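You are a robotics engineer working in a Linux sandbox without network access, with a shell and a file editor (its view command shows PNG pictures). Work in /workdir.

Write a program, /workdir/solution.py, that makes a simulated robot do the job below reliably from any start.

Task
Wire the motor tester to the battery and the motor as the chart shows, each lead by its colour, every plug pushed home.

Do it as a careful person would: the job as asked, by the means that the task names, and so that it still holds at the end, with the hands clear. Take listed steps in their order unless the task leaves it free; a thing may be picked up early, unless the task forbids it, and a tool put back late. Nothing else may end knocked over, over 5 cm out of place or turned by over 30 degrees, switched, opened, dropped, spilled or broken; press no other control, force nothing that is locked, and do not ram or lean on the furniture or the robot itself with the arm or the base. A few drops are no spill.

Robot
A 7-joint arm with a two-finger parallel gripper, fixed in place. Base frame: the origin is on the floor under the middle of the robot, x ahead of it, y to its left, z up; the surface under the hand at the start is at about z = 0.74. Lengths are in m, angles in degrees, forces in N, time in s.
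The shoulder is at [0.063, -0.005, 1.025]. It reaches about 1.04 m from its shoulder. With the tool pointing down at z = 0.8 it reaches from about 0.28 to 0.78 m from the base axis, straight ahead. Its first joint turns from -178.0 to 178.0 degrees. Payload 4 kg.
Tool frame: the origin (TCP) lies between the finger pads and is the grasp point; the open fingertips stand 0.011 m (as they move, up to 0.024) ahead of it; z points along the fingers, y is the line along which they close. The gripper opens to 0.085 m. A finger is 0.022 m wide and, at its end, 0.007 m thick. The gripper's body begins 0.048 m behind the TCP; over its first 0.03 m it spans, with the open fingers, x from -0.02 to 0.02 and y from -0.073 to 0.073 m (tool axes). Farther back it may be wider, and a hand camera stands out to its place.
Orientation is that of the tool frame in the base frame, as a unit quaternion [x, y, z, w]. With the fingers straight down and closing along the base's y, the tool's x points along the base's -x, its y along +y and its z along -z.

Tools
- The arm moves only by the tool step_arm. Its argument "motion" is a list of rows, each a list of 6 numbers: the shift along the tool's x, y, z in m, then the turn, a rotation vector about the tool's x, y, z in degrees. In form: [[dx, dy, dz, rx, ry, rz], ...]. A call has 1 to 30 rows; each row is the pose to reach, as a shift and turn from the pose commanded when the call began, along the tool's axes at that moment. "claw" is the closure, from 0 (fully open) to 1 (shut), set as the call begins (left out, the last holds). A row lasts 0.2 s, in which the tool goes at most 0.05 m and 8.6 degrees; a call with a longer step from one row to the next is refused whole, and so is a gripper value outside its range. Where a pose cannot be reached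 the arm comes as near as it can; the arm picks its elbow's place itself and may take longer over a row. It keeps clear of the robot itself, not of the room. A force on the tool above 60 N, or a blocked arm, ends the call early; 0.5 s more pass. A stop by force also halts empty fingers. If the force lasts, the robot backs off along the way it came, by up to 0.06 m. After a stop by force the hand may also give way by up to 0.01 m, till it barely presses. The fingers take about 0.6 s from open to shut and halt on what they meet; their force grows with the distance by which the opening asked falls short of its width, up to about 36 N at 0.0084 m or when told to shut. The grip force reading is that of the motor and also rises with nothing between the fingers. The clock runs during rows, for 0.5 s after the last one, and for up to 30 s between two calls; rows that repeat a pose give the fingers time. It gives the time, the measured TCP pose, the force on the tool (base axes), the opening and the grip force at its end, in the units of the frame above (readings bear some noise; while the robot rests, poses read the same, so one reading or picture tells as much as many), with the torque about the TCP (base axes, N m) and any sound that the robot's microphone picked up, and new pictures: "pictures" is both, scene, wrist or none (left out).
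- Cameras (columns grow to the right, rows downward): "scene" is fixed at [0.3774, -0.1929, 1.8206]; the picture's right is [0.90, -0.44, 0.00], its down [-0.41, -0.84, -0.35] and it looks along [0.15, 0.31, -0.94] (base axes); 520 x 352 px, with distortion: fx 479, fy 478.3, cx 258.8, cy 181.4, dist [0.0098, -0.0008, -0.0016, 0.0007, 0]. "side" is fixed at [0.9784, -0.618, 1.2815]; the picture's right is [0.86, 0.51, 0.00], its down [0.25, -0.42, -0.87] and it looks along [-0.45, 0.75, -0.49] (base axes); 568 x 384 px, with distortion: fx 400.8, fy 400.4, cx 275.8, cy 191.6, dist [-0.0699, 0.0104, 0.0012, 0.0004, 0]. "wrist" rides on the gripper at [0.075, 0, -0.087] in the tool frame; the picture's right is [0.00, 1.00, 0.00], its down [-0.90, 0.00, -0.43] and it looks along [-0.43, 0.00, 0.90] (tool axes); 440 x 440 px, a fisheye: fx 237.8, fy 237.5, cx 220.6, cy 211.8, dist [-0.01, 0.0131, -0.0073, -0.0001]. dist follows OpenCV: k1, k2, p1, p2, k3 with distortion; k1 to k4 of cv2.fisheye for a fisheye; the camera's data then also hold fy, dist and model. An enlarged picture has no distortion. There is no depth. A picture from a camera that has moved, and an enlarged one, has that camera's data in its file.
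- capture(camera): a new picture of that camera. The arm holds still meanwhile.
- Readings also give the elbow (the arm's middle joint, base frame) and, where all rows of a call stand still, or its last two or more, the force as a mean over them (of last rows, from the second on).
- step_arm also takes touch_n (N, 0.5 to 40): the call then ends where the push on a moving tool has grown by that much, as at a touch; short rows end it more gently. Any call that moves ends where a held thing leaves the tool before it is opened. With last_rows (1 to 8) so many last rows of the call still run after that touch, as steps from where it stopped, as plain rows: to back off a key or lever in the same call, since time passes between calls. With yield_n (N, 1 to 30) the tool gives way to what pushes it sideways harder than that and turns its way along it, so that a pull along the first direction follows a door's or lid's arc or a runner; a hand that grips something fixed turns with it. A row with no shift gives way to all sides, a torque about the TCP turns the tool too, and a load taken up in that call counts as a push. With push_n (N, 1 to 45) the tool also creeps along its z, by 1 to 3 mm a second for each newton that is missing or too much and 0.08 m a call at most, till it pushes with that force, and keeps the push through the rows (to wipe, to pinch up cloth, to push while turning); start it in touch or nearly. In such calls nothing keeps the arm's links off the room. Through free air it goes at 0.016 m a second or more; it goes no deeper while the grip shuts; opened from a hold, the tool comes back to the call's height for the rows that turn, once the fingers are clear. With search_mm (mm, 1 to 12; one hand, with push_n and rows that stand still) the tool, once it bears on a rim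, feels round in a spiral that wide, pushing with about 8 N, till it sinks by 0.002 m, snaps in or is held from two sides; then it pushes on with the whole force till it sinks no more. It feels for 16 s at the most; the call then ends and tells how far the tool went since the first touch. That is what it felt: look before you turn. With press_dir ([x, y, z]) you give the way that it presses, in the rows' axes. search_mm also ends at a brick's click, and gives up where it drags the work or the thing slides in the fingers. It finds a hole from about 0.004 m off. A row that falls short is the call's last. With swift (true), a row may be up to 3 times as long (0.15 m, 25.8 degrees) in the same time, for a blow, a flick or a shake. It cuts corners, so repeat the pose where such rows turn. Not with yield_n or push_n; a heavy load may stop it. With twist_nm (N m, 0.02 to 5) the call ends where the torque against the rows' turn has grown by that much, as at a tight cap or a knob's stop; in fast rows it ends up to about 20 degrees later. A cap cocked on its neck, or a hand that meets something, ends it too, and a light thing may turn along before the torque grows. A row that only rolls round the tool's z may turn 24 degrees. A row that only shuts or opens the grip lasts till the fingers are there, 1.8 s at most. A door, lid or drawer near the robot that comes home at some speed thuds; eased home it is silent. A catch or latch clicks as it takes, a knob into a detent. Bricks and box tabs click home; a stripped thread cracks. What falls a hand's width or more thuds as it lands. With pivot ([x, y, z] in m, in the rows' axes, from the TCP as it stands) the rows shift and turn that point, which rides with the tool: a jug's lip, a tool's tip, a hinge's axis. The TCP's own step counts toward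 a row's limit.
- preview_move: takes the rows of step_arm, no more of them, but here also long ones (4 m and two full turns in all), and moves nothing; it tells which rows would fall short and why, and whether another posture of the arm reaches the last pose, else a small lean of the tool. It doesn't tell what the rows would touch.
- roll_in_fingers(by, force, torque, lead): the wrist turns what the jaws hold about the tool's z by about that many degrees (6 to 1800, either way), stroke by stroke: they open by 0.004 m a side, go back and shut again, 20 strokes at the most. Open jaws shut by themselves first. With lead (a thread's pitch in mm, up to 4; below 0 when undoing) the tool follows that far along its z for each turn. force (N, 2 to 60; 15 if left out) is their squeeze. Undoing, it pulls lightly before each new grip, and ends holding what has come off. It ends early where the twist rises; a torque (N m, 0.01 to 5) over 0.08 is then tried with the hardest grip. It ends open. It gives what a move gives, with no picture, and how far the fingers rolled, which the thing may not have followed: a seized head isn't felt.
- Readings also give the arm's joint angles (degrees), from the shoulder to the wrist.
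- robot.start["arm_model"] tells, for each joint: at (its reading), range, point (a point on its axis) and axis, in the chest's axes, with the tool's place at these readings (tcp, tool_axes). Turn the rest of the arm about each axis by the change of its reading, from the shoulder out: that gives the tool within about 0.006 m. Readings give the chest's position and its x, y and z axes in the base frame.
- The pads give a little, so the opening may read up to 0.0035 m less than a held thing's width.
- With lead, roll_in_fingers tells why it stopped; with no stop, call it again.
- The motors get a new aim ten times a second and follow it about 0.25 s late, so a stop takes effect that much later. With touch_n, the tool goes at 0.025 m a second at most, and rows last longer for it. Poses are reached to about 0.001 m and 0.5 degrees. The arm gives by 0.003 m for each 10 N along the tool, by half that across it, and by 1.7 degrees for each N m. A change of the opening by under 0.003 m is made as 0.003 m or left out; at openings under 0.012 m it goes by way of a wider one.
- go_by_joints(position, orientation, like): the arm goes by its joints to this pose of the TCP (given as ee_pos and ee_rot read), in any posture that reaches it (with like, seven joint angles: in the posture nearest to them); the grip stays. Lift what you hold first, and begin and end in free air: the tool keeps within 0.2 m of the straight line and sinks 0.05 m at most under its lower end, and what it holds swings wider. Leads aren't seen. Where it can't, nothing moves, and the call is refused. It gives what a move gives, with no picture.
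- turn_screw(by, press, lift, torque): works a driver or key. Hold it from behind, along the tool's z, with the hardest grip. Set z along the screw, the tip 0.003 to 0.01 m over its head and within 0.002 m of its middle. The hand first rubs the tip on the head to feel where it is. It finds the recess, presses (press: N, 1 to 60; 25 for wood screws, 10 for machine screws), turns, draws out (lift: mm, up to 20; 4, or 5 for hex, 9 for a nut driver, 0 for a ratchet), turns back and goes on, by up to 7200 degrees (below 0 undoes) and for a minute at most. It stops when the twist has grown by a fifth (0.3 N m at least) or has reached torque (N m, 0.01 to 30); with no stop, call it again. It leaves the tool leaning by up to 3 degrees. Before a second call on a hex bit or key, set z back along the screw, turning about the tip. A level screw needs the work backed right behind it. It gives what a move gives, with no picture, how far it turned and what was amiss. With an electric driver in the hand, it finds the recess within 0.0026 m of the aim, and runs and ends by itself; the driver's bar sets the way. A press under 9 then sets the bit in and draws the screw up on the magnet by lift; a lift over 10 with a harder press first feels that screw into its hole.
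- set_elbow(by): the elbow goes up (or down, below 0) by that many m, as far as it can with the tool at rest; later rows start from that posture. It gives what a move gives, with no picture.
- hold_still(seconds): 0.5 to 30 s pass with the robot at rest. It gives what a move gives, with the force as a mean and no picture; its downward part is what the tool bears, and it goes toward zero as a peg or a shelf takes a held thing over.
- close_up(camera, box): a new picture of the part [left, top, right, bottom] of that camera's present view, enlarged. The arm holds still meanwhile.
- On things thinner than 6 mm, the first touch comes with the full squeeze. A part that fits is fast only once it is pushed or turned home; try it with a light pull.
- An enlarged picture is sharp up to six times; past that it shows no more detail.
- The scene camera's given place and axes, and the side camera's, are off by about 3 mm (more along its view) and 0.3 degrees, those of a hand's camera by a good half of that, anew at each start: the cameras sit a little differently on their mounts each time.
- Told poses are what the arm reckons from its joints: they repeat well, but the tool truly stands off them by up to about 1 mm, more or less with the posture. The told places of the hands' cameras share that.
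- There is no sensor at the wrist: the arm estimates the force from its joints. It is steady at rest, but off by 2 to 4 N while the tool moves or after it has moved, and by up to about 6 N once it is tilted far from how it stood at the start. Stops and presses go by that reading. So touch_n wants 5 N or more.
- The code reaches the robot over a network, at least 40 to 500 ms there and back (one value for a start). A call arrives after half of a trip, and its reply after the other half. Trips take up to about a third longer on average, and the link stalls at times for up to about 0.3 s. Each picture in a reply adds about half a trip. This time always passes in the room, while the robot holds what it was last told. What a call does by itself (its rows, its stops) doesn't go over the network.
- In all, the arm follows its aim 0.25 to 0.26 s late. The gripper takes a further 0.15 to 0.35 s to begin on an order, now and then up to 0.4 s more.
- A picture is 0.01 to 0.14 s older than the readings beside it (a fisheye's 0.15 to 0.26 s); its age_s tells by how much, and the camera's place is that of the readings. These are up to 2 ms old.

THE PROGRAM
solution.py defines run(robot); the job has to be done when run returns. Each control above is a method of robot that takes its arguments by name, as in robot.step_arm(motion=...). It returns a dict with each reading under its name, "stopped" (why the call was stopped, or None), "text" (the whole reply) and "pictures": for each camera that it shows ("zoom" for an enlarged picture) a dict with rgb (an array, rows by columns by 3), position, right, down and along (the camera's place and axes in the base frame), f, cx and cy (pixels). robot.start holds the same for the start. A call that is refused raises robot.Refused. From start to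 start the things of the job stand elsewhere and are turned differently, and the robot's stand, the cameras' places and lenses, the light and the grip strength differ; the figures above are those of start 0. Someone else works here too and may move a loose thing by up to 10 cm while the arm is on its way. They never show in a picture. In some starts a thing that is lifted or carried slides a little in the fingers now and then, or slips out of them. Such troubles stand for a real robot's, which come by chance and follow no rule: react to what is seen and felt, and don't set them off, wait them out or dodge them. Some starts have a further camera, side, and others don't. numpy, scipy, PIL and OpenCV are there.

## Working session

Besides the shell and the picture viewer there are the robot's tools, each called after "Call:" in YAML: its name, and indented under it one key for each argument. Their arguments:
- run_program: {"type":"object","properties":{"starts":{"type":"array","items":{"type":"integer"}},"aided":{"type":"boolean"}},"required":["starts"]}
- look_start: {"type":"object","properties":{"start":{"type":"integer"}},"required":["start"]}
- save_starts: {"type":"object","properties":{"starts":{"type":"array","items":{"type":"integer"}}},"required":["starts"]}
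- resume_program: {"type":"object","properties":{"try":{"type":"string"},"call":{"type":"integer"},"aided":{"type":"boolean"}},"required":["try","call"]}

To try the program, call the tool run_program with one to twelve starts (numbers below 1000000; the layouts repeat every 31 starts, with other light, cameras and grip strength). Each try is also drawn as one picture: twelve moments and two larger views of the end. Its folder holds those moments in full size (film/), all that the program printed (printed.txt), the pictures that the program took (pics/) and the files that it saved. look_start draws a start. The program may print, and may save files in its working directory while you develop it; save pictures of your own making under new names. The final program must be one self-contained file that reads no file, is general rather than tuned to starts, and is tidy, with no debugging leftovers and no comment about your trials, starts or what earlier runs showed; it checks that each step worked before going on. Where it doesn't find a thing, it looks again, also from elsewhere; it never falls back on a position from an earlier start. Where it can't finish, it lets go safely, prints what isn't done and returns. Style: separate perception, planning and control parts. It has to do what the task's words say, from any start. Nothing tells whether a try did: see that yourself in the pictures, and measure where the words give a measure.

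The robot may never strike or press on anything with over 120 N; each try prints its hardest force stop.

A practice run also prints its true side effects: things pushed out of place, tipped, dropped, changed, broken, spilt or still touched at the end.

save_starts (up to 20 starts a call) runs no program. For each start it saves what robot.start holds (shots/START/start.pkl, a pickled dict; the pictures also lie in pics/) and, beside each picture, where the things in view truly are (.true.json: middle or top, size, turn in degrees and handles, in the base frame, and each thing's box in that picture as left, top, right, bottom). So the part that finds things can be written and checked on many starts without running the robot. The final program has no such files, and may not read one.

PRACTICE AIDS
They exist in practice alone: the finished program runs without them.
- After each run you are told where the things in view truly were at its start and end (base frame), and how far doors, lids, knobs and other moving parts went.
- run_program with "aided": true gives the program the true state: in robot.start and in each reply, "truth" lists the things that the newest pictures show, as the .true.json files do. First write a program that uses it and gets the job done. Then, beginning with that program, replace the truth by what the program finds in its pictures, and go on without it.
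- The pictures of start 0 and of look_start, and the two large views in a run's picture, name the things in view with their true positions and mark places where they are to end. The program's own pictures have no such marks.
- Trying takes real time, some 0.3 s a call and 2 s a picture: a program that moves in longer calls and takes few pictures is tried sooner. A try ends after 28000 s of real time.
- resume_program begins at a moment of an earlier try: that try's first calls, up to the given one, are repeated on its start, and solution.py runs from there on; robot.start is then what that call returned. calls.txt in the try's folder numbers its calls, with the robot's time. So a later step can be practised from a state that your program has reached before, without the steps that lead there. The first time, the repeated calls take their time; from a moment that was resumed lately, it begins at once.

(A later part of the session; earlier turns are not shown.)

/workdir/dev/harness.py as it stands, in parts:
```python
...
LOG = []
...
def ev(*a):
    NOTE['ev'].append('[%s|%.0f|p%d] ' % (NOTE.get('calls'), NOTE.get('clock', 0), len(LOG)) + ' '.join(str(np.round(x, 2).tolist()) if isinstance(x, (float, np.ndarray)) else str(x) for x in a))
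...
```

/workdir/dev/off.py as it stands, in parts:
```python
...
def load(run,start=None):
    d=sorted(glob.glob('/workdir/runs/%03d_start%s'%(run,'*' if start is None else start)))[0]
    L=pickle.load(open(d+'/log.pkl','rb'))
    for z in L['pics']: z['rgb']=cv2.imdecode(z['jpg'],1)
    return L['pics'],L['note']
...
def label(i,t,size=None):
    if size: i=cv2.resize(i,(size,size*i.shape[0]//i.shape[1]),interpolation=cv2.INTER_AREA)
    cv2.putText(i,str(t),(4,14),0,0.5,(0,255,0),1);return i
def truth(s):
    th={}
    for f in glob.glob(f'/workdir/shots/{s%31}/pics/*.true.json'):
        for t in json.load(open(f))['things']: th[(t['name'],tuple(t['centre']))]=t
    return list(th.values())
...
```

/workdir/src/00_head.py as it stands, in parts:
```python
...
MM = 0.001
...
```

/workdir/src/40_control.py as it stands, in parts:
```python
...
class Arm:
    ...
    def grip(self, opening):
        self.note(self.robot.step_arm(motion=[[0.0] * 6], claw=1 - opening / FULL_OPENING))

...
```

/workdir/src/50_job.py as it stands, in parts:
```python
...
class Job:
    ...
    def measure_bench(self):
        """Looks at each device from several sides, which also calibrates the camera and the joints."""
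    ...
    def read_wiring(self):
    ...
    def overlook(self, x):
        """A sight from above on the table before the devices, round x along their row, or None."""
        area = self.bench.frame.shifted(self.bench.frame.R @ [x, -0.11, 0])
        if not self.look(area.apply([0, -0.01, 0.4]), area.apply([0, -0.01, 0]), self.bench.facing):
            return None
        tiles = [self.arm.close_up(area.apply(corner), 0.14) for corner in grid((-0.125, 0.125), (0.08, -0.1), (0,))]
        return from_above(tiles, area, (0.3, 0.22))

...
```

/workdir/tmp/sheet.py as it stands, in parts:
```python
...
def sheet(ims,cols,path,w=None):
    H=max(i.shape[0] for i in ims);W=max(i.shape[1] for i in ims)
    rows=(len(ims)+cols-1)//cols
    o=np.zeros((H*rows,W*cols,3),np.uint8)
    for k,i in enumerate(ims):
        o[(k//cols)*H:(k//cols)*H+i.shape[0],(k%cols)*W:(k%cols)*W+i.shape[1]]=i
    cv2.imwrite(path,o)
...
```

View /workdir/tmp/a.png

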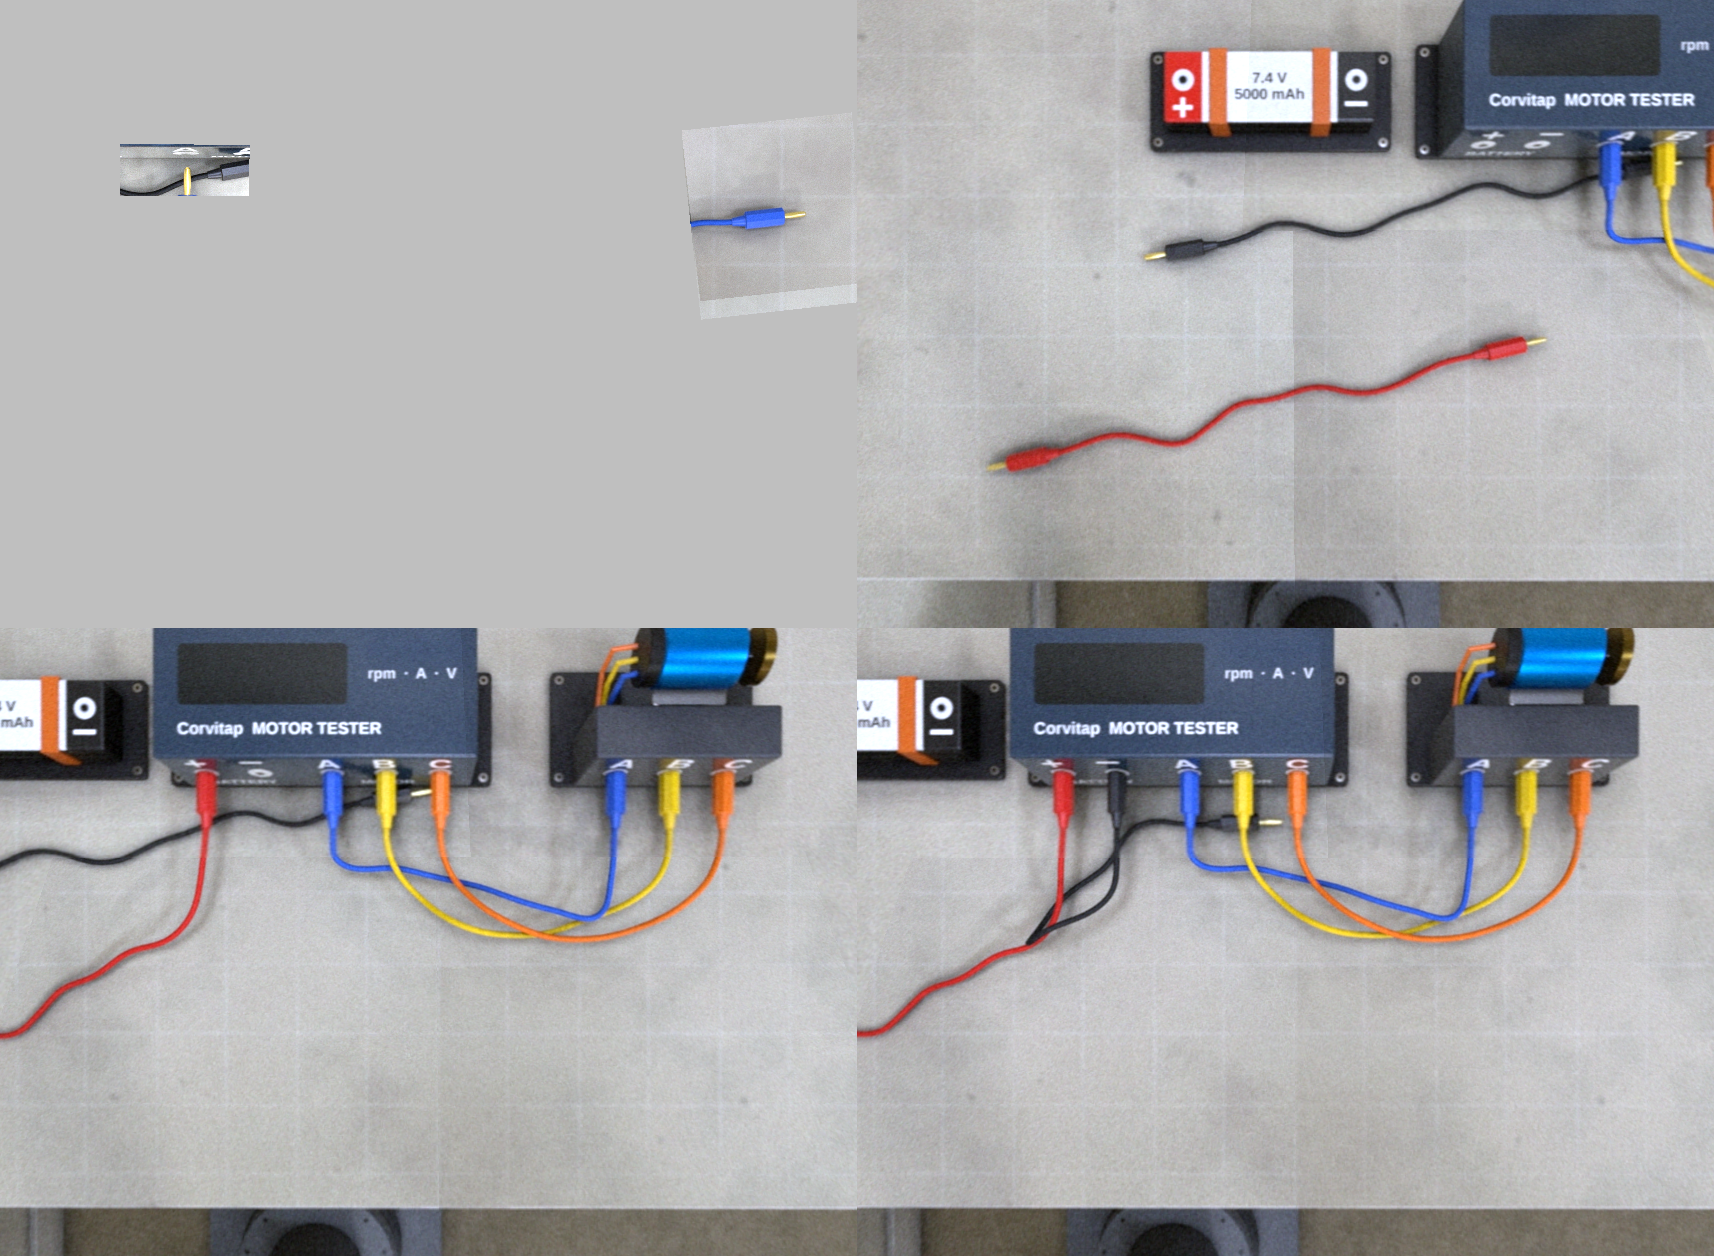

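```bash
cd /workdir && cat > tmp/lay.py <<'E'
from dev.off import *
for t in truth(5): print({k:v for k,v in t.items() if k!='box'})
E
python tmp/lay.py | cut -c1-260
```

```text
{'name': 'black lead', 'centre': [0.361, 0.642, 0.763], 'corners': [[0.421, 0.514, 0.746], [0.421, 0.514, 0.746], [0.295, 0.766, 0.746], [0.295, 0.766, 0.746]], 'top_z': 0.774}
{'name': 'black plug', 'centre': [0.284, 0.788, 0.746], 'size': [0.011, 0.011, 0.052], 'yaw': -144.0, 'tilt': 90, 'foot_top_z': [0.74, 0.751]}
{'name': 'black plug', 'centre': [0.432, 0.493, 0.746], 'size': [0.011, 0.011, 0.052], 'yaw': -141.0, 'tilt': 90, 'foot_top_z': [0.74, 0.751]}
{'name': 'red lead', 'centre': [0.303, 0.57, 0.743], 'corners': [[0.387, 0.445, 0.746], [0.387, 0.445, 0.746], [0.223, 0.698, 0.746], [0.223, 0.698, 0.746]], 'top_z': 0.746}
{'name': 'red plug', 'centre': [0.21, 0.718, 0.746], 'size': [0.011, 0.011, 0.052], 'yaw': -150.0, 'tilt': 90, 'foot_top_z': [0.74, 0.751]}
{'name': 'red plug', 'centre': [0.4, 0.425, 0.746], 'size': [0.011, 0.011, 0.052], 'yaw': 38.0, 'tilt': 90, 'foot_top_z': [0.74, 0.751]}
{'name': 'blue lead', 'centre': [0.645, 0.281, 0.743], 'corners': [[0.558, 0.377, 0.746], [0.735, 0.189, 0.746], [0.735, 0.189, 0.746], [0.558, 0.377, 0.746]], 'top_z': 0.746}
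{'name': 'blue plug', 'centre': [0.542, 0.394, 0.746], 'size': [0.011, 0.011, 0.052], 'yaw': -138.0, 'tilt': 90, 'foot_top_z': [0.74, 0.751]}
{'name': 'blue plug', 'centre': [0.752, 0.171, 0.746], 'size': [0.011, 0.011, 0.052], 'yaw': 44.0, 'tilt': 90, 'foot_top_z': [0.74, 0.751]}
{'name': 'yellow lead', 'centre': [0.46, 0.228, 0.743], 'corners': [[0.366, 0.316, 0.746], [0.545, 0.13, 0.746], [0.545, 0.13, 0.746], [0.366, 0.316, 0.746]], 'top_z': 0.746}
{'name': 'yellow plug', 'centre': [0.349, 0.333, 0.746], 'size': [0.011, 0.011, 0.052], 'yaw': -150.0, 'tilt': 90, 'foot_top_z': [0.74, 0.751]}
{'name': 'yellow plug', 'centre': [0.562, 0.113, 0.746], 'size': [0.011, 0.011, 0.052], 'yaw': 73.0, 'tilt': 90, 'foot_top_z': [0.74, 0.751]}
{'name': 'orange lead', 'centre': [0.499, 0.145, 0.743], 'corners': [[0.575, 0.041, 0.746], [0.575, 0.041, 0.746], [0.419, 0.247, 0.746], [0.419, 0.247, 0.746]], 'top_z': 0.746}
{'name': 'orange plug', 'centre': [0.405, 0.266, 0.746], 'size': [0.011, 0.011, 0.052], 'yaw': 45.0, 'tilt': 90, 'foot_top_z': [0.74, 0.751]}
{'name': 'orange plug', 'centre': [0.589, 0.022, 0.746], 'size': [0.011, 0.011, 0.052], 'yaw': -147.0, 'tilt': 90, 'foot_top_z': [0.74, 0.751]}
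```

```bash
cd /workdir && cat dev/mk.sh; cat > dev/x_survey.py <<'E'
def run(robot):
    job = Job(robot)
    job.measure_bench(); job.read_wiring(); job.arm.grip(20 * MM)
    for x in (0.17, -0.21, -0.02, 0.33, -0.38):
        ev('over', x, len(LOG), job.overlook(x) is not None)
E
dev/mk.sh dev/x_survey.py; cat src/21_rings.py src/22_bench.py src/24_chart.py
```

```text
#!/bin/bash
# mk.sh [extra files]: sources + extra + harness -> solution.py
cd /workdir; cat src/*.py "$@" dev/harness.py > solution.py; python -c "import ast;ast.parse(open('solution.py').read())"
# ---- Sockets and devices ---------------------------------------------------------------

class Ring(NamedTuple):
    view: View
    pixel: np.ndarray
    point: np.ndarray
    redness: float


def ring_outline(white, hole, radius):
    """The ellipse round a dark spot that has a white ring of about that radius, or None."""
    angles = np.linspace(0, 2 * np.pi, 48, endpoint=False)
    rays = np.column_stack([np.cos(angles), np.sin(angles)])
    reach = np.linspace(0, 1.7 * radius, 70)
    profiles = sample(white, hole + rays[:, None] * reach[:, None])
    outline = []
    for ray, profile in zip(rays, profiles):
        fallen = np.flatnonzero((profile < 0.8 * np.maximum.accumulate(profile))
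                                & (np.maximum.accumulate(profile) > 1.15 * profile[0] + 5))
        if len(fallen):
            top = profile[:fallen[0]].argmax()
            half = (profile[top] + profile[fallen[0]:fallen[0] + 8].min()) / 2
            k = top + np.argmax(profile[top:] < half)
            outline.append(hole + ray * np.interp(half, profile[[k, k - 1]], reach[[k, k - 1]]))
    outline = kept = np.array(outline, np.float32)
    for tolerance in (0.2, 0.1, 0.06, 0.05):
        if len(kept) < 32:
            return None
        centre, axes, angle = cv2.fitEllipse(kept)
        half_axes = np.maximum(np.array(axes) / 2, 1e-3)
        offsets = (outline - centre) @ on_table(0, 0, angle, 0).R[:2, :2] / half_axes
        kept = outline[np.abs(np.linalg.norm(offsets, axis=1) - 1) < tolerance]
    if len(kept) < 36 or np.linalg.norm(hole - centre) > 0.25 * half_axes.max():
        return None
    return np.array(centre), half_axes


def find_rings(view):
    """The white rings of the sockets in an enlarged picture."""
    height = TABLE + DEVICES["tester"]["sockets"][0][2] * MM

    def expected_radius(pixel):
        return view.focal[0] * RING_RADIUS / view.pose.local(view.on_plane(pixel, height))[2]

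    white = cv2.GaussianBlur(view.rgb.min(axis=2).astype(np.float32), (0, 0), 0.7)
    radius = np.clip(expected_radius(np.array(white.shape[::-1]) / 2), 6, 60)
    smooth = cv2.GaussianBlur(white, (0, 0), radius / 12)
    pits = cv2.morphologyEx(smooth, cv2.MORPH_CLOSE, disc(0.55 * radius)) - smooth
    pits = cv2.GaussianBlur(pits, (0, 0), radius / 10)
    rows, cols = np.nonzero((pits > 14) & (pits == cv2.dilate(pits, disc(0.4 * radius))))
    rings = []
    for k in np.argsort(-pits[rows, cols])[:150]:
        hole = np.array([cols[k], rows[k]], float)
        radius = expected_radius(hole)
        found = ring_outline(white, hole, radius) if radius > 5 and view.inside(hole, radius) else None
        if found is None or not 0.75 < found[1].max() / radius < 1.3:
            continue
        if all(np.linalg.norm(found[0] - ring.pixel) > radius for ring in rings):
            around = found[0] + 1.3 * found[1].max() * unit(grid((-1, -0.4, 0.4, 1), (-1, -0.4, 0.4, 1)))
            red, green, _ = np.median(sample(view.rgb, around), axis=0)
            rings.append(Ring(view, found[0], view.on_plane(found[0], height), (red - green) / (red + green + 20)))
    return rings


def socket_places(name):
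    return np.array(DEVICES[name]["sockets"], float) * MM


def match_device(name, rings, needed):
    """The device's pose from the spacing of its sockets, and the rings that are left over."""
    model, best = socket_places(name), None
    points = np.array([ring.point for ring in rings]).reshape(-1, 3) * [1, 1, 0]
    for (i, first), (j, second) in itertools.permutations(enumerate(rings), 2):
        span = points[j] - points[i]
        if name == "battery":
            plausible = first.redness > second.redness + 0.2
        else:
            plausible = np.cross(points[i] - first.view.pose.p, span)[2] < 0
        for a, b in itertools.combinations(range(len(model)), 2):
            if not plausible or abs(np.linalg.norm(span) / (model[b, 0] - model[a, 0]) - 1) > 0.07:
                continue
            origin = (points[i] + points[j]) / 2 - unit(span) * (model[a, 0] + model[b, 0]) / 2
            pose = on_table(*origin[:2], heading_of(span), TABLE)
            gaps = np.linalg.norm((pose.apply(model) * [1, 1, 0])[:, None] - points, axis=2)
            misses = np.minimum(gaps.min(axis=1), 5 * MM)
            if (misses < 5 * MM).sum() >= needed and (best is None or misses.sum() < best[0]):
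                best = misses.sum(), pose, [r for r, gap in zip(rings, gaps.min(axis=0)) if gap > 12 * MM]
    return (None, rings) if best is None else best[1:]


def match_devices(rings):
    """Rough poses of the three devices, or None."""
    poses = {}
    for name, needed in (("tester", 4), ("battery", 2), ("motor", 3)):
        poses[name], rings = match_device(name, rings, needed)
        if poses[name] is None:
            return None
    return poses


class Calibration(NamedTuple):
    """How far the joints' readings are off, and the camera from its given place on the hand."""
    joints: np.ndarray
    camera: Pose

    def corrected(self, kinematics, view):
        return kinematics.drift(view.joints, self.joints).then(view.pose).then(self.camera)


def refine_devices(rough, rings, kinematics):
    """The device poses and the calibration that fit the sightings of the sockets best.

    Also gives, for each device, the number of views that agree with the fit in two sockets or more.
    """
    sightings = [(name, place, ring) for name, pose in rough.items() for place in socket_places(name) for ring in rings
                 if np.linalg.norm((ring.point - pose.apply(place))[:2]) < 8 * MM]

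    def unpack(x):
        poses = {name: on_table(*(pose.p[:2] + MM * d[:2]), heading_of(pose.R[:, 0]) + d[2], TABLE + MM * d[3])
                 for (name, pose), d in zip(rough.items(), x[13:].reshape(-1, 4))}
        return poses, Calibration(x[:7], Pose(MM * x[7:10], Rotation.from_rotvec(x[10:13], degrees=True).as_matrix()))

    def misses(x):
        poses, calibration = unpack(x)
        cameras = {view: calibration.corrected(kinematics, view) for view in {ring.view for ring in rings}}
        local = [cameras[ring.view].local(poses[name].apply(place)) for name, place, ring in sightings]
        return np.array([(ring.view.pixels(p) - ring.pixel) * p[2] / ring.view.focal
                         for p, (_, _, ring) in zip(local, sightings)]).reshape(-1, 2)

    spread = np.array([0.1] * 7 + [1.5] * 3 + [0.15] * 3 + [30, 30, 20, 0.3] * len(rough))
    fit = least_squares(lambda x: np.append(misses(x) / (0.25 * MM), x / spread), 0 * spread, loss="soft_l1", max_nfev=60)
    agreeing = Counter((name, ring.view) for (name, _, ring), miss in zip(sightings, misses(fit.x))
                       if np.linalg.norm(miss) < 1 * MM)
    return *unpack(fit.x), Counter(name for (name, _), count in agreeing.items() if count >= 2)


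# ---- The chart -------------------------------------------------------------------------

def read_chart(view, chart):
    """The colours of the lines that leave the chart's sockets from left to right, or None.

    The sockets stand in the order of those on the bench: battery, tester, motor.
    """
    sight, votes = Sight(view), Counter()
    across = np.arange(-0.36, 0.36, MM)
    for slope, height in itertools.product(np.arange(-0.16, 0.17, 0.04), np.arange(0.06, 0.3, 3 * MM)):
        points = chart.apply(np.column_stack([across, 0 * across, height + slope * across]))
        ink = np.array([sight.shows(colour, points) for colour in COLOURS])
        edges = np.flatnonzero(np.diff(ink.sum(axis=0) > 0.5, prepend=False, append=False)).reshape(-1, 2)
        lines = [COLOURS[ink[:, a:b].sum(axis=1).argmax()] for a, b in edges if 2 <= b - a <= 18]
        for row in (tuple(lines[k:k + 10]) for k in range(len(lines) - 9)):
            if sorted(row[2:7]) == sorted(row[:2] + row[7:]) == sorted(COLOURS):
                votes[row] += 1
    row, count = max(votes.items(), key=lambda item: item[1], default=(None, 0))
    return row if count >= 8 and count > 0.8 * votes.total() else None
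```

Call:
run_program:
  starts: [11,13,14,15,16,17,18,20,21,22,23,24]

```text
start 11: the program ran to its end; ended at 127 s after 80 calls; force stops 0; side effects: none; picture: runs/016_start11/film.png
truly, at the start (base frame, m): black lead middle [0.383, 0.348, 0.744]; black plug middle [0.317, 0.5, 0.746], turned 19.0 degrees; black plug middle [0.448, 0.197, 0.746], turned -157.0 degrees; red lead middle [0.379, 0.418, 0.743]; red plug middle [0.234, 0.516, 0.746], turned -127.0 degrees; red plug middle [0.526, 0.323, 0.746], turned 61.0 degrees; blue lead middle [0.711, 0.114, 0.743]; blue plug middle [0.591, 0.209, 0.746], turned -129.0 degrees; blue plug middle [0.833, 0.022, 0.746], turned 53.0 degrees; yellow lead middle [0.605, 0.048, 0.743]; yellow plug middle [0.545, 0.188, 0.746], turned -163.0 degrees; yellow plug middle [0.666, -0.093, 0.746], turned 61.0 degrees; orange lead middle [0.674, -0.021, 0.744]; orange plug middle [0.547, 0.065, 0.746], turned -34.0 degrees; orange plug middle [0.796, -0.111, 0.746], turned -125.0 degrees
truly, at the end (base frame, m): black lead middle [0.383, 0.348, 0.744]; black plug middle [0.317, 0.5, 0.746], turned 19.0 degrees; black plug middle [0.448, 0.197, 0.746], turned -157.0 degrees; red lead middle [0.379, 0.418, 0.743]; red plug middle [0.234, 0.516, 0.746], turned -127.0 degrees; red plug middle [0.526, 0.323, 0.746], turned 61.0 degrees; blue lead middle [0.711, 0.114, 0.743]; blue plug middle [0.591, 0.209, 0.746], turned -129.0 degrees; blue plug middle [0.833, 0.022, 0.746], turned 53.0 degrees; yellow lead middle [0.605, 0.048, 0.743]; yellow plug middle [0.545, 0.188, 0.746], turned -163.0 degrees; yellow plug middle [0.666, -0.093, 0.746], turned 61.0 degrees; orange lead middle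 [0.674, -0.021, 0.744]; orange plug middle [0.547, 0.065, 0.746], turned -34.0 degrees; orange plug middle [0.796, -0.111, 0.746], turned -125.0 degrees
seated 0 cpu 5

start 13: the program ran to its end; ended at 174 s after 103 calls; force stops 0; side effects: none; picture: runs/016_start13/film.png
truly, at the start (base frame, m): black lead middle [0.386, 0.543, 0.743]; black plug middle [0.264, 0.654, 0.746], turned 75.0 degrees; black plug middle [0.508, 0.432, 0.746], turned 151.0 degrees; red lead middle [0.289, 0.546, 0.743]; red plug middle [0.202, 0.698, 0.746], turned -153.0 degrees; red plug middle [0.38, 0.397, 0.746], turned 36.0 degrees; blue lead middle [0.658, 0.223, 0.743]; blue plug middle [0.567, 0.346, 0.746], turned -144.0 degrees; blue plug middle [0.753, 0.103, 0.746], turned 38.0 degrees; yellow lead middle [0.557, 0.243, 0.743]; yellow plug middle [0.443, 0.345, 0.746], turned -133.0 degrees; yellow plug middle [0.672, 0.142, 0.746], turned -131.0 degrees; orange lead middle [0.538, 0.146, 0.743]; orange plug middle [0.426, 0.251, 0.746], turned 46.0 degrees; orange plug middle [0.646, 0.038, 0.746], turned -138.0 degrees
truly, at the end (base frame, m): black lead middle [0.386, 0.543, 0.743]; black plug middle [0.264, 0.654, 0.746], turned 75.0 degrees; black plug middle [0.508, 0.432, 0.746], turned 151.0 degrees; red lead middle [0.289, 0.546, 0.743]; red plug middle [0.202, 0.698, 0.746], turned -153.0 degrees; red plug middle [0.38, 0.397, 0.746], turned 36.0 degrees; blue lead middle [0.658, 0.223, 0.743]; blue plug middle [0.567, 0.346, 0.746], turned -144.0 degrees; blue plug middle [0.753, 0.103, 0.746], turned 38.0 degrees; yellow lead middle [0.557, 0.243, 0.743]; yellow plug middle [0.443, 0.345, 0.746], turned -133.0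 degrees; yellow plug middle [0.672, 0.142, 0.746], turned -131.0 degrees; orange lead middle [0.538, 0.146, 0.743]; orange plug middle [0.426, 0.251, 0.746], turned 46.0 degrees; orange plug middle [0.646, 0.038, 0.746], turned -138.0 degrees
seated 0 cpu 7

start 14: the program ran to its end; ended at 123 s after 80 calls; force stops 0; side effects: none; picture: runs/016_start14/film.png
truly, at the start (base frame, m): black lead middle [0.354, 0.399, 0.743]; black plug middle [0.235, 0.514, 0.746], turned 73.0 degrees; black plug middle [0.472, 0.285, 0.746], turned 149.0 degrees; red lead middle [0.255, 0.376, 0.743]; red plug middle [0.118, 0.485, 0.746], turned -131.0 degrees; red plug middle [0.395, 0.271, 0.746], turned 58.0 degrees; blue lead middle [0.719, 0.083, 0.743]; blue plug middle [0.608, 0.189, 0.746], turned -134.0 degrees; blue plug middle [0.834, -0.018, 0.746], turned 48.0 degrees; yellow lead middle [0.606, 0.068, 0.743]; yellow plug middle [0.494, 0.172, 0.746], turned -134.0 degrees; yellow plug middle [0.718, -0.036, 0.746], turned -132.0 degrees; orange lead middle [0.528, -0.003, 0.743]; orange plug middle [0.418, 0.104, 0.746], turned 45.0 degrees; orange plug middle [0.635, -0.112, 0.746], turned -139.0 degrees
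truly, at the end (base frame, m): black lead middle [0.354, 0.399, 0.743]; black plug middle [0.235, 0.514, 0.746], turned 73.0 degrees; black plug middle [0.472, 0.285, 0.746], turned 149.0 degrees; red lead middle [0.255, 0.376, 0.743]; red plug middle [0.118, 0.485, 0.746], turned -131.0 degrees; red plug middle [0.395, 0.271, 0.746], turned 58.0 degrees; blue lead middle [0.719, 0.083, 0.743]; blue plug middle [0.608, 0.189, 0.746], turned -134.0 degrees; blue plug middle [0.834, -0.018, 0.746], turned 48.0 degrees; yellow lead middle [0.606, 0.068, 0.743]; yellow plug middle [0.494, 0.172, 0.746], turned -134.0 degrees; yellow plug middle [0.718, -0.036, 0.746], turned -132.0 degrees; orange lead middle [0.528, -0.003, 0.743]; orange plug middle [0.418, 0.104, 0.746], turned 45.0 degrees; orange plug middle [0.635, -0.112, 0.746], turned -139.0 degrees
seated 0 cpu 5

start 15: the program ran to its end; ended at 139 s after 92 calls; force stops 0; side effects: none; picture: runs/016_start15/film.png
truly, at the start (base frame, m): black lead middle [0.375, 0.505, 0.744]; black plug middle [0.239, 0.598, 0.746], turned 47.0 degrees; black plug middle [0.509, 0.408, 0.746], turned -124.0 degrees; red lead middle [0.272, 0.593, 0.743]; red plug middle [0.178, 0.74, 0.746], turned -150.0 degrees; red plug middle [0.371, 0.448, 0.746], turned 38.0 degrees; blue lead middle [0.673, 0.255, 0.743]; blue plug middle [0.567, 0.364, 0.746], turned -137.0 degrees; blue plug middle [0.784, 0.148, 0.746], turned 45.0 degrees; yellow lead middle [0.474, 0.249, 0.748]; yellow plug middle [0.362, 0.347, 0.746], turned 57.0 degrees; yellow plug middle [0.544, 0.118, 0.746], turned -162.0 degrees; orange lead middle [0.467, 0.186, 0.743]; orange plug middle [0.335, 0.263, 0.746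], turned 50.0 degrees; orange plug middle [0.597, 0.107, 0.746], turned -108.0 degrees
truly, at the end (base frame, m): black lead middle [0.375, 0.505, 0.744]; black plug middle [0.239, 0.598, 0.746], turned 47.0 degrees; black plug middle [0.509, 0.408, 0.746], turned -124.0 degrees; red lead middle [0.272, 0.593, 0.743]; red plug middle [0.178, 0.74, 0.746], turned -150.0 degrees; red plug middle [0.371, 0.448, 0.746], turned 38.0 degrees; blue lead middle [0.673, 0.255, 0.743]; blue plug middle [0.567, 0.364, 0.746], turned -137.0 degrees; blue plug middle [0.784, 0.148, 0.746], turned 45.0 degrees; yellow lead middle [0.474, 0.249, 0.748]; yellow plug middle [0.362, 0.347, 0.746], turned 57.0 degrees; yellow plug middle [0.544, 0.118, 0.746], turned -162.0 degrees; orange lead middle [0.467, 0.186, 0.743]; orange plug middle [0.335, 0.263, 0.746], turned 50.0 degrees; orange plug middle [0.597, 0.107, 0.746], turned -108.0 degrees
seated 0 cpu 5

start 16: the program ran to its end; ended at 202 s after 95 calls; force stops 0; side effects: none; picture: runs/016_start16/film.png
truly, at the start (base frame, m): black lead middle [0.322, 0.578, 0.744]; black plug middle [0.18, 0.658, 0.746], turned -119.0 degrees; black plug middle [0.445, 0.477, 0.746], turned 35.0 degrees; red lead middle [0.329, 0.545, 0.743]; red plug middle [0.232, 0.691, 0.746], turned -149.0 degrees; red plug middle [0.433, 0.404, 0.746], turned -171.0 degrees; blue lead middle [0.634, 0.257, 0.743]; blue plug middle [0.522, 0.362, 0.746], turned -134.0 degrees; blue plug middle [0.749, 0.156, 0.746], turned 48.0 degrees; yellow lead middle [0.456, 0.208, 0.743]; yellow plug middle [0.341, 0.308, 0.746], turned -132.0 degrees; yellow plug middle [0.572, 0.108, 0.746], turned -130.0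 degrees; orange lead middle [0.606, 0.16, 0.743]; orange plug middle [0.478, 0.243, 0.746], turned 56.0 degrees; orange plug middle [0.732, 0.072, 0.746], turned -128.0 degrees
truly, at the end (base frame, m): black lead middle [0.322, 0.578, 0.744]; black plug middle [0.18, 0.658, 0.746], turned -119.0 degrees; black plug middle [0.445, 0.477, 0.746], turned 35.0 degrees; red lead middle [0.329, 0.545, 0.743]; red plug middle [0.232, 0.691, 0.746], turned -149.0 degrees; red plug middle [0.433, 0.404, 0.746], turned -171.0 degrees; blue lead middle [0.634, 0.257, 0.743]; blue plug middle [0.522, 0.362, 0.746], turned -134.0 degrees; blue plug middle [0.749, 0.156, 0.746], turned 48.0 degrees; yellow lead middle [0.456, 0.208, 0.743]; yellow plug middle [0.341, 0.308, 0.746], turned -132.0 degrees; yellow plug middle [0.572, 0.108, 0.746], turned -130.0 degrees; orange lead middle [0.606, 0.16, 0.743]; orange plug middle [0.478, 0.243, 0.746], turned 56.0 degrees; orange plug middle [0.732, 0.072, 0.746], turned -128.0 degrees; wiring chart middle [0.636, 0.634, 0.873], turned -35.0 degrees
ing(); job.arm.grip(20 * MM)
                         ~~~~~~~~~~~~~~~^^
  File "solution.py", line 1303, in _g
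    try: out = f(*a, **k)
               ~^^^^^^^^^
  File "solution.py", line 1100, in read_wiring
    raise Trouble("the chart can't be read")
<run_path>.Trouble: the chart can't be read

seated 0 cpu 6

start 17: the program ran to its end; ended at 123 s after 81 calls; force stops 0; side effects: none; picture: runs/016_start17/film.png
truly, at the start (base frame, m): black lead middle [0.448, 0.374, 0.745]; black plug middle [0.366, 0.515, 0.746], turned -60.0 degrees; black plug middle [0.552, 0.242, 0.746], turned -164.0 degrees; red lead middle [0.498, 0.282, 0.743]; red plug middle [0.381, 0.412, 0.746], turned -141.0 degrees; red plug middle [0.618, 0.155, 0.746], turned 48.0 degrees; blue lead middle [0.721, 0.052, 0.743]; blue plug middle [0.586, 0.126, 0.746], turned -123.0 degrees; blue plug middle [0.858, -0.016, 0.746], turned 63.0 degrees; yellow lead middle [0.61, 0.113, 0.744]; yellow plug middle [0.474, 0.18, 0.746], turned 90.0 degrees; yellow plug middle [0.75, 0.059, 0.746], turned -129.0 degrees; orange lead middle [0.629, -0.063, 0.743]; orange plug middle [0.501, 0.021, 0.746], turned 56.0 degrees; orange plug middle [0.754, -0.15, 0.746], turned -128.0 degrees; wiring chart middle [0.768, 0.371, 0.873], turned -44.0 degrees
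truly, at the end (base frame, m): black lead middle [0.448, 0.374, 0.745]; black plug middle [0.366, 0.515, 0.746], turned -60.0 degrees; black plug middle [0.552, 0.242, 0.746], turned -164.0 degrees; red lead middle [0.498, 0.282, 0.743]; red plug middle [0.381, 0.412, 0.746], turned -141.0 degrees; red plug middle [0.618, 0.155, 0.746], turned 48.0 degrees; blue lead middle [0.721, 0.052, 0.743]; blue plug middle [0.586, 0.126, 0.746], turned -123.0 degrees; blue plug middle [0.858, -0.016, 0.746], turned 63.0 degrees; yellow lead middle [0.61, 0.113, 0.744]; yellow plug middle [0.474, 0.18, 0.746], turned 90.0 degrees; yellow plug middle [0.75, 0.059, 0.746], turned -129.0 degrees; orange lead middle [0.629, -0.063, 0.743]; orange plug middle [0.501, 0.021, 0.746], turned 56.0 degrees; orange plug middle [0.754, -0.15, 0.746], turned -128.0 degrees
seated 0 cpu 5

start 18: the program ran to its end; ended at 139 s after 80 calls; force stops 0; side effects: none; picture: runs/016_start18/film.png
truly, at the start (base frame, m): black lead middle [0.342, 0.375, 0.743]; black plug middle [0.23, 0.495, 0.746], turned 70.0 degrees; black plug middle [0.455, 0.254, 0.746], turned 146.0 degrees; red lead middle [0.263, 0.343, 0.743]; red plug middle [0.152, 0.478, 0.746], turned -143.0 degrees; red plug middle [0.378, 0.211, 0.746], turned 46.0 degrees; blue lead middle [0.708, 0.091, 0.743]; blue plug middle [0.588, 0.185, 0.746], turned -129.0 degrees; blue plug middle [0.832, 0.002, 0.746], turned 54.0 degrees; yellow lead middle [0.61, 0.016, 0.743]; yellow plug middle [0.496, 0.117, 0.746], turned 93.0 degrees; yellow plug middle [0.728, -0.083, 0.746], turned 145.0 degrees; orange lead middle [0.615, 0.019, 0.744]; orange plug middle [0.543, 0.151, 0.746],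 turned -143.0 degrees; orange plug middle [0.688, -0.113, 0.746], turned 31.0 degrees; wiring chart middle [0.731, 0.399, 0.873], turned -56.0 degrees
truly, at the end (base frame, m): black lead middle [0.342, 0.375, 0.743]; black plug middle [0.23, 0.495, 0.746], turned 70.0 degrees; black plug middle [0.455, 0.254, 0.746], turned 146.0 degrees; red lead middle [0.263, 0.343, 0.743]; red plug middle [0.152, 0.478, 0.746], turned -143.0 degrees; red plug middle [0.378, 0.211, 0.746], turned 46.0 degrees; blue lead middle [0.708, 0.091, 0.743]; blue plug middle [0.588, 0.185, 0.746], turned -129.0 degrees; blue plug middle [0.832, 0.002, 0.746], turned 54.0 degrees; yellow lead middle [0.61, 0.016, 0.743]; yellow plug middle [0.496, 0.117, 0.746], turned 93.0 degrees; yellow plug middle [0.728, -0.083, 0.746], turned 145.0 degrees; orange lead middle [0.615, 0.019, 0.744]; orange plug middle [0.543, 0.151, 0.746], turned -143.0 degrees; orange plug middle [0.688, -0.113, 0.746], turned 31.0 degrees
seated 0 cpu 5

start 20: the program ran to its end; ended at 120 s after 80 calls; force stops 0; side effects: none; picture: runs/016_start20/film.png
truly, at the start (base frame, m): black lead middle [0.338, 0.481, 0.743]; black plug middle [0.205, 0.578, 0.746], turned 81.0 degrees; black plug middle [0.471, 0.383, 0.746], turned 157.0 degrees; red lead middle [0.281, 0.332, 0.743]; red plug middle [0.185, 0.478, 0.746], turned -149.0 degrees; red plug middle [0.38, 0.188, 0.746], turned 39.0 degrees; blue lead middle [0.628, 0.199, 0.743]; blue plug middle [0.527, 0.314, 0.746], turned -139.0 degrees; blue plug middle [0.728, 0.083, 0.746], turned 48.0 degrees; yellow lead middle [0.614, 0.114, 0.743]; yellow plug middle [0.491, 0.206, 0.746], turned -128.0 degrees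; yellow plug middle [0.737, 0.023, 0.746], turned -126.0 degrees; orange lead middle [0.572, 0.251, 0.748]; orange plug middle [0.439, 0.325, 0.746], turned -121.0 degrees; orange plug middle [0.705, 0.176, 0.746], turned 55.0 degrees
truly, at the end (base frame, m): black lead middle [0.338, 0.481, 0.743]; black plug middle [0.205, 0.578, 0.746], turned 81.0 degrees; black plug middle [0.471, 0.383, 0.746], turned 157.0 degrees; red lead middle [0.281, 0.332, 0.743]; red plug middle [0.185, 0.478, 0.746], turned -149.0 degrees; red plug middle [0.38, 0.188, 0.746], turned 39.0 degrees; blue lead middle [0.628, 0.199, 0.743]; blue plug middle [0.527, 0.314, 0.746], turned -139.0 degrees; blue plug middle [0.728, 0.083, 0.746], turned 48.0 degrees; yellow lead middle [0.614, 0.114, 0.743]; yellow plug middle [0.491, 0.206, 0.746], turned -128.0 degrees; yellow plug middle [0.737, 0.023, 0.746], turned -126.0 degrees; orange lead middle [0.572, 0.251, 0.748]; orange plug middle [0.439, 0.325, 0.746], turned -121.0 degrees; orange plug middle [0.705, 0.176, 0.746], turned 55.0 degrees
seated 0 cpu 5

start 21: the program ran to its end; ended at 150 s after 92 calls; force stops 0; side effects: none; picture: runs/016_start21/film.png
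truly, at the start (base frame, m): black lead middle [0.37, 0.457, 0.743]; black plug middle [0.235, 0.552, 0.746], turned 82.0 degrees; black plug middle [0.505, 0.362, 0.746], turned 158.0 degrees; red lead middle [0.292, 0.325, 0.743]; red plug middle [0.201, 0.475, 0.746], turned -151.0 degrees; red plug middle [0.387, 0.178, 0.746], turned 37.0 degrees; blue lead middle [0.463, 0.208, 0.743]; blue plug middle [0.358, 0.319, 0.746], turned -137.0 degrees; blue plug middle [0.573, 0.101, 0.746], turned 45.0 degrees; yellow lead middle [0.648, 0.136, 0.743]; yellow plug middle [0.528, 0.231, 0.746], turned -129.0 degrees; yellow plug middle [0.768, 0.041, 0.746], turned -128.0 degrees; orange lead middle [0.578, 0.087, 0.743]; orange plug middle [0.455, 0.178, 0.746], turned 53.0 degrees; orange plug middle [0.697, -0.008, 0.746], turned -132.0 degrees
truly, at the end (base frame, m): black lead middle [0.37, 0.457, 0.743]; black plug middle [0.235, 0.552, 0.746], turned 82.0 degrees; black plug middle [0.505, 0.362, 0.746], turned 158.0 degrees; red lead middle [0.292, 0.325, 0.743]; red plug middle [0.201, 0.475, 0.746], turned -151.0 degrees; red plug middle [0.387, 0.178, 0.746], turned 37.0 degrees; blue lead middle [0.463, 0.208, 0.743]; blue plug middle [0.358, 0.319, 0.746], turned -137.0 degrees; blue plug middle [0.573, 0.101, 0.746], turned 45.0 degrees; yellow lead middle [0.648, 0.136, 0.743]; yellow plug middle [0.528, 0.231, 0.746], turned -129.0 degrees; yellow plug middle [0.768, 0.041, 0.746], turned -128.0 degrees; orange lead middle [0.578, 0.087, 0.743]; orange plug middle [0.455, 0.178, 0.746], turned 53.0 degrees; orange plug middle [0.697, -0.008, 0.746], turned -132.0 degrees
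seated 0 cpu 5

start 22: the program ran to its end; ended at 143 s after 81 calls; force stops 0; side effects: none; picture: runs/016_start22/film.png
truly, at the start (base frame, m): black lead middle [0.449, 0.306, 0.743]; black plug middle [0.32, 0.409, 0.746], turned 90.0 degrees; black plug middle [0.577, 0.202, 0.746], turned -168.0 degrees; red lead middle [0.358, 0.34, 0.743]; red plug middle [0.225, 0.454, 0.746], turned -132.0 degrees; red plug middle [0.495, 0.231, 0.746], turned 56.0 degrees; blue lead middle [0.737, 0.033, 0.743]; blue plug middle [0.645, 0.156, 0.746], turned -147.0 degrees; blue plug middle [0.833, -0.086, 0.746], turned 38.0 degrees; yellow lead middle [0.628, 0.143, 0.748]; yellow plug middle [0.528, 0.259, 0.746], turned -125.0 degrees; yellow plug middle [0.731, 0.029, 0.746], turned -135.0 degrees; orange lead middle [0.507, -0.036, 0.743]; orange plug middle [0.395, 0.069, 0.746], turned 46.0 degrees; orange plug middle [0.615, -0.144, 0.746], turned -138.0 degrees; wiring chart middle [0.679, 0.464, 0.873], turned -50.0 degrees
truly, at the end (base frame, m): black lead middle [0.449, 0.306, 0.743]; black plug middle [0.32, 0.409, 0.746], turned 90.0 degrees; black plug middle [0.577, 0.202, 0.746], turned -168.0 degrees; red lead middle [0.358, 0.34, 0.743]; red plug middle [0.225, 0.454, 0.746], turned -132.0 degrees; red plug middle [0.495, 0.231, 0.746], turned 56.0 degrees; blue lead middle [0.737, 0.033, 0.743]; blue plug middle [0.645, 0.156, 0.746], turned -147.0 degrees; blue plug middle [0.833, -0.086, 0.746], turned 38.0 degrees; yellow lead middle [0.628, 0.143, 0.748]; yellow plug middle [0.528, 0.259, 0.746], turned -125.0 degrees; yellow plug middle [0.731, 0.029, 0.746], turned -135.0 degrees; orange lead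 middle [0.507, -0.036, 0.743]; orange plug middle [0.395, 0.069, 0.746], turned 46.0 degrees; orange plug middle [0.615, -0.144, 0.746], turned -138.0 degrees
seated 0 cpu 5

start 23: the program ran to its end; ended at 137 s after 87 calls; force stops 0; side effects: none; picture: runs/016_start23/film.png
truly, at the start (base frame, m): black lead middle [0.456, 0.084, 0.743]; black plug middle [0.454, 0.25, 0.746], turned 28.0 degrees; black plug middle [0.458, -0.08, 0.746], turned 104.0 degrees; red lead middle [0.316, -0.003, 0.743]; red plug middle [0.321, 0.172, 0.746], turned 176.0 degrees; red plug middle [0.317, -0.178, 0.746], turned 5.0 degrees; blue lead middle [0.494, -0.245, 0.743]; blue plug middle [0.496, -0.092, 0.746], turned 178.0 degrees; blue plug middle [0.498, -0.398, 0.746], turned 4.0 degrees; yellow lead middle [0.495, -0.339, 0.745]; yellow plug middle [0.514, -0.186, 0.746], turned 163.0 degrees; yellow plug middle [0.485, -0.491, 0.746], turned 164.0 degrees; orange lead middle [0.3, -0.309, 0.743]; orange plug middle [0.286, -0.156, 0.746], turned 4.0 degrees; orange plug middle [0.308, -0.461, 0.746], turned -180.0 degrees; wiring chart middle [0.788, -0.001, 0.873], turned -97.0 degrees
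truly, at the end (base frame, m): black lead middle [0.456, 0.084, 0.743]; black plug middle [0.454, 0.25, 0.746], turned 28.0 degrees; black plug middle [0.458, -0.08, 0.746], turned 104.0 degrees; red lead middle [0.316, -0.003, 0.743]; red plug middle [0.321, 0.172, 0.746], turned 176.0 degrees; red plug middle [0.317, -0.178, 0.746], turned 5.0 degrees; blue lead middle [0.494, -0.245, 0.743]; blue plug middle [0.496, -0.092, 0.746], turned 178.0 degrees; blue plug middle [0.498, -0.398, 0.746], turned 4.0 degrees; yellow lead middle [0.495, -0.339, 0.745]; yellow plug middle [0.514, -0.186, 0.746], turned 163.0 degrees; yellow plug middle [0.485, -0.491, 0.746], turned 164.0 degrees; orange lead middle [0.3, -0.309, 0.743]; orange plug middle [0.286, -0.156, 0.746], turned 4.0 degrees; orange plug middle [0.308, -0.461, 0.746], turned -180.0 degrees
seated 0 cpu 5

start 24: the program ran to its end; ended at 140 s after 81 calls; force stops 0; side effects: none; picture: runs/016_start24/film.png
truly, at the start (base frame, m): black lead middle [0.409, 0.479, 0.743]; black plug middle [0.276, 0.576, 0.746], turned 81.0 degrees; black plug middle [0.542, 0.381, 0.746], turned 157.0 degrees; red lead middle [0.337, 0.395, 0.743]; red plug middle [0.231, 0.534, 0.746], turned -145.0 degrees; red plug middle [0.446, 0.259, 0.746], turned 43.0 degrees; blue lead middle [0.702, 0.175, 0.743]; blue plug middle [0.592, 0.282, 0.746], turned -135.0 degrees; blue plug middle [0.815, 0.072, 0.746], turned 47.0 degrees; yellow lead middle [0.496, 0.128, 0.743]; yellow plug middle [0.375, 0.222, 0.746], turned -129.0 degrees; yellow plug middle [0.617, 0.035, 0.746], turned -126.0 degrees; orange lead middle [0.612, 0.125, 0.743]; orange plug middle [0.545, 0.263, 0.746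], turned 25.0 degrees; orange plug middle [0.674, -0.015, 0.746], turned -159.0 degrees
truly, at the end (base frame, m): black lead middle [0.409, 0.479, 0.743]; black plug middle [0.276, 0.576, 0.746], turned 81.0 degrees; black plug middle [0.542, 0.381, 0.746], turned 157.0 degrees; red lead middle [0.337, 0.395, 0.743]; red plug middle [0.231, 0.534, 0.746], turned -145.0 degrees; red plug middle [0.446, 0.259, 0.746], turned 43.0 degrees; blue lead middle [0.702, 0.175, 0.743]; blue plug middle [0.592, 0.282, 0.746], turned -135.0 degrees; blue plug middle [0.815, 0.072, 0.746], turned 47.0 degrees; yellow lead middle [0.496, 0.128, 0.743]; yellow plug middle [0.375, 0.222, 0.746], turned -129.0 degrees; yellow plug middle [0.617, 0.035, 0.746], turned -126.0 degrees; orange lead middle [0.612, 0.125, 0.743]; orange plug middle [0.545, 0.263, 0.746], turned 25.0 degrees; orange plug middle [0.674, -0.015, 0.746], turned -159.0 degrees
seated 0 cpu 5
```

```bash
cd /workdir && cat > tmp/v3.py <<'E'
from dev.off import *
pics,note=load(16,16)
ims=[label(bgr(z),i,560) for i,z in enumerate(pics) if z['tag']=='read_wiring']
ims.append(label(cv2.imread(sorted(glob.glob('shots/16/pics/*scene.png'))[0]),'scene',560))
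sheet(ims,2,'tmp/a.png')
E
python tmp/v3.py; cat runs/016_start16/ev.txt | head; python -m dev.sum 16 | cut -c1-200
```

```text
[45|80|p12] views {'tester': 2, 'battery': 1, 'motor': 2}
[65|133|p16] views {'tester': 2, 'battery': 1, 'motor': 2}
[85|180|p20] views {'tester': 2, 'battery': 3, 'motor': 2}
[85|180|p20] calib [-0.0, -0.04, -0.0, -0.04, -0.04, 0.0, 0.04] [-1.86, 0.89, -3.42]
[95|202|p23] Traceback (most recent call last):
  File "solution.py", line 1356, in run
    try: _run(_Robot(robot))
         ~~~~^^^^^^^^^^^^^^^
  File "solution.py", line 1280, in run
    job.measure_bench(); job.read_wiring(); job.arm.grip(20 * MM)
016_start11 attempts 0 drags 0 snaps 0
016_start13 attempts 0 drags 0 snaps 0
016_start14 attempts 0 drags 0 snaps 0
016_start15 attempts 0 drags 0 snaps 0
016_start16 attempts 0 drags 0 snaps 0
      File "solution.py", line 1356, in run
      File "solution.py", line 1280, in run
      File "solution.py", line 1303, in _g
      File "solution.py", line 1100, in read_wiring
016_start17 attempts 0 drags 0 snaps 0
016_start18 attempts 0 drags 0 snaps 0
016_start20 attempts 0 drags 0 snaps 0
016_start21 attempts 0 drags 0 snaps 0
016_start22 attempts 0 drags 0 snaps 0
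016_start23 attempts 0 drags 0 snaps 0
016_start24 attempts 0 drags 0 snaps 0
```

View /workdir/tmp/a.png

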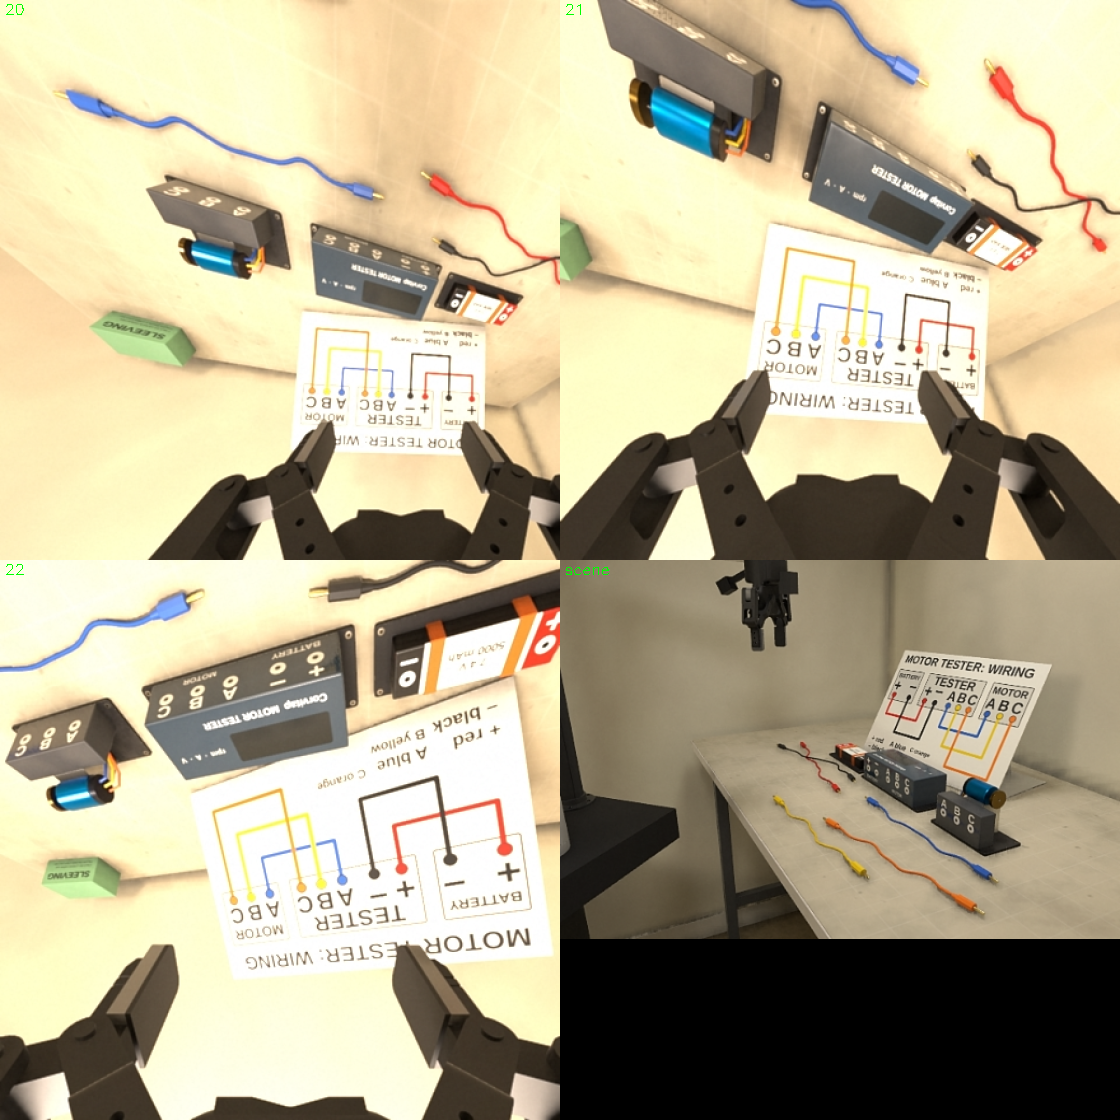

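```bash
cd /workdir && cat > dev/x_survey.py <<'E'
def run(robot):
    job = Job(robot)
    job.measure_bench()
    try: job.read_wiring()
    except Trouble: ev('TROUBLE chart')
    job.arm.grip(20 * MM)
    for x in (0.17, -0.21, -0.02, 0.33, -0.38):
        ev('over', x, len(LOG), job.overlook(x) is not None)
E
dev/mk.sh dev/x_survey.py
```

```text
(no output)
```

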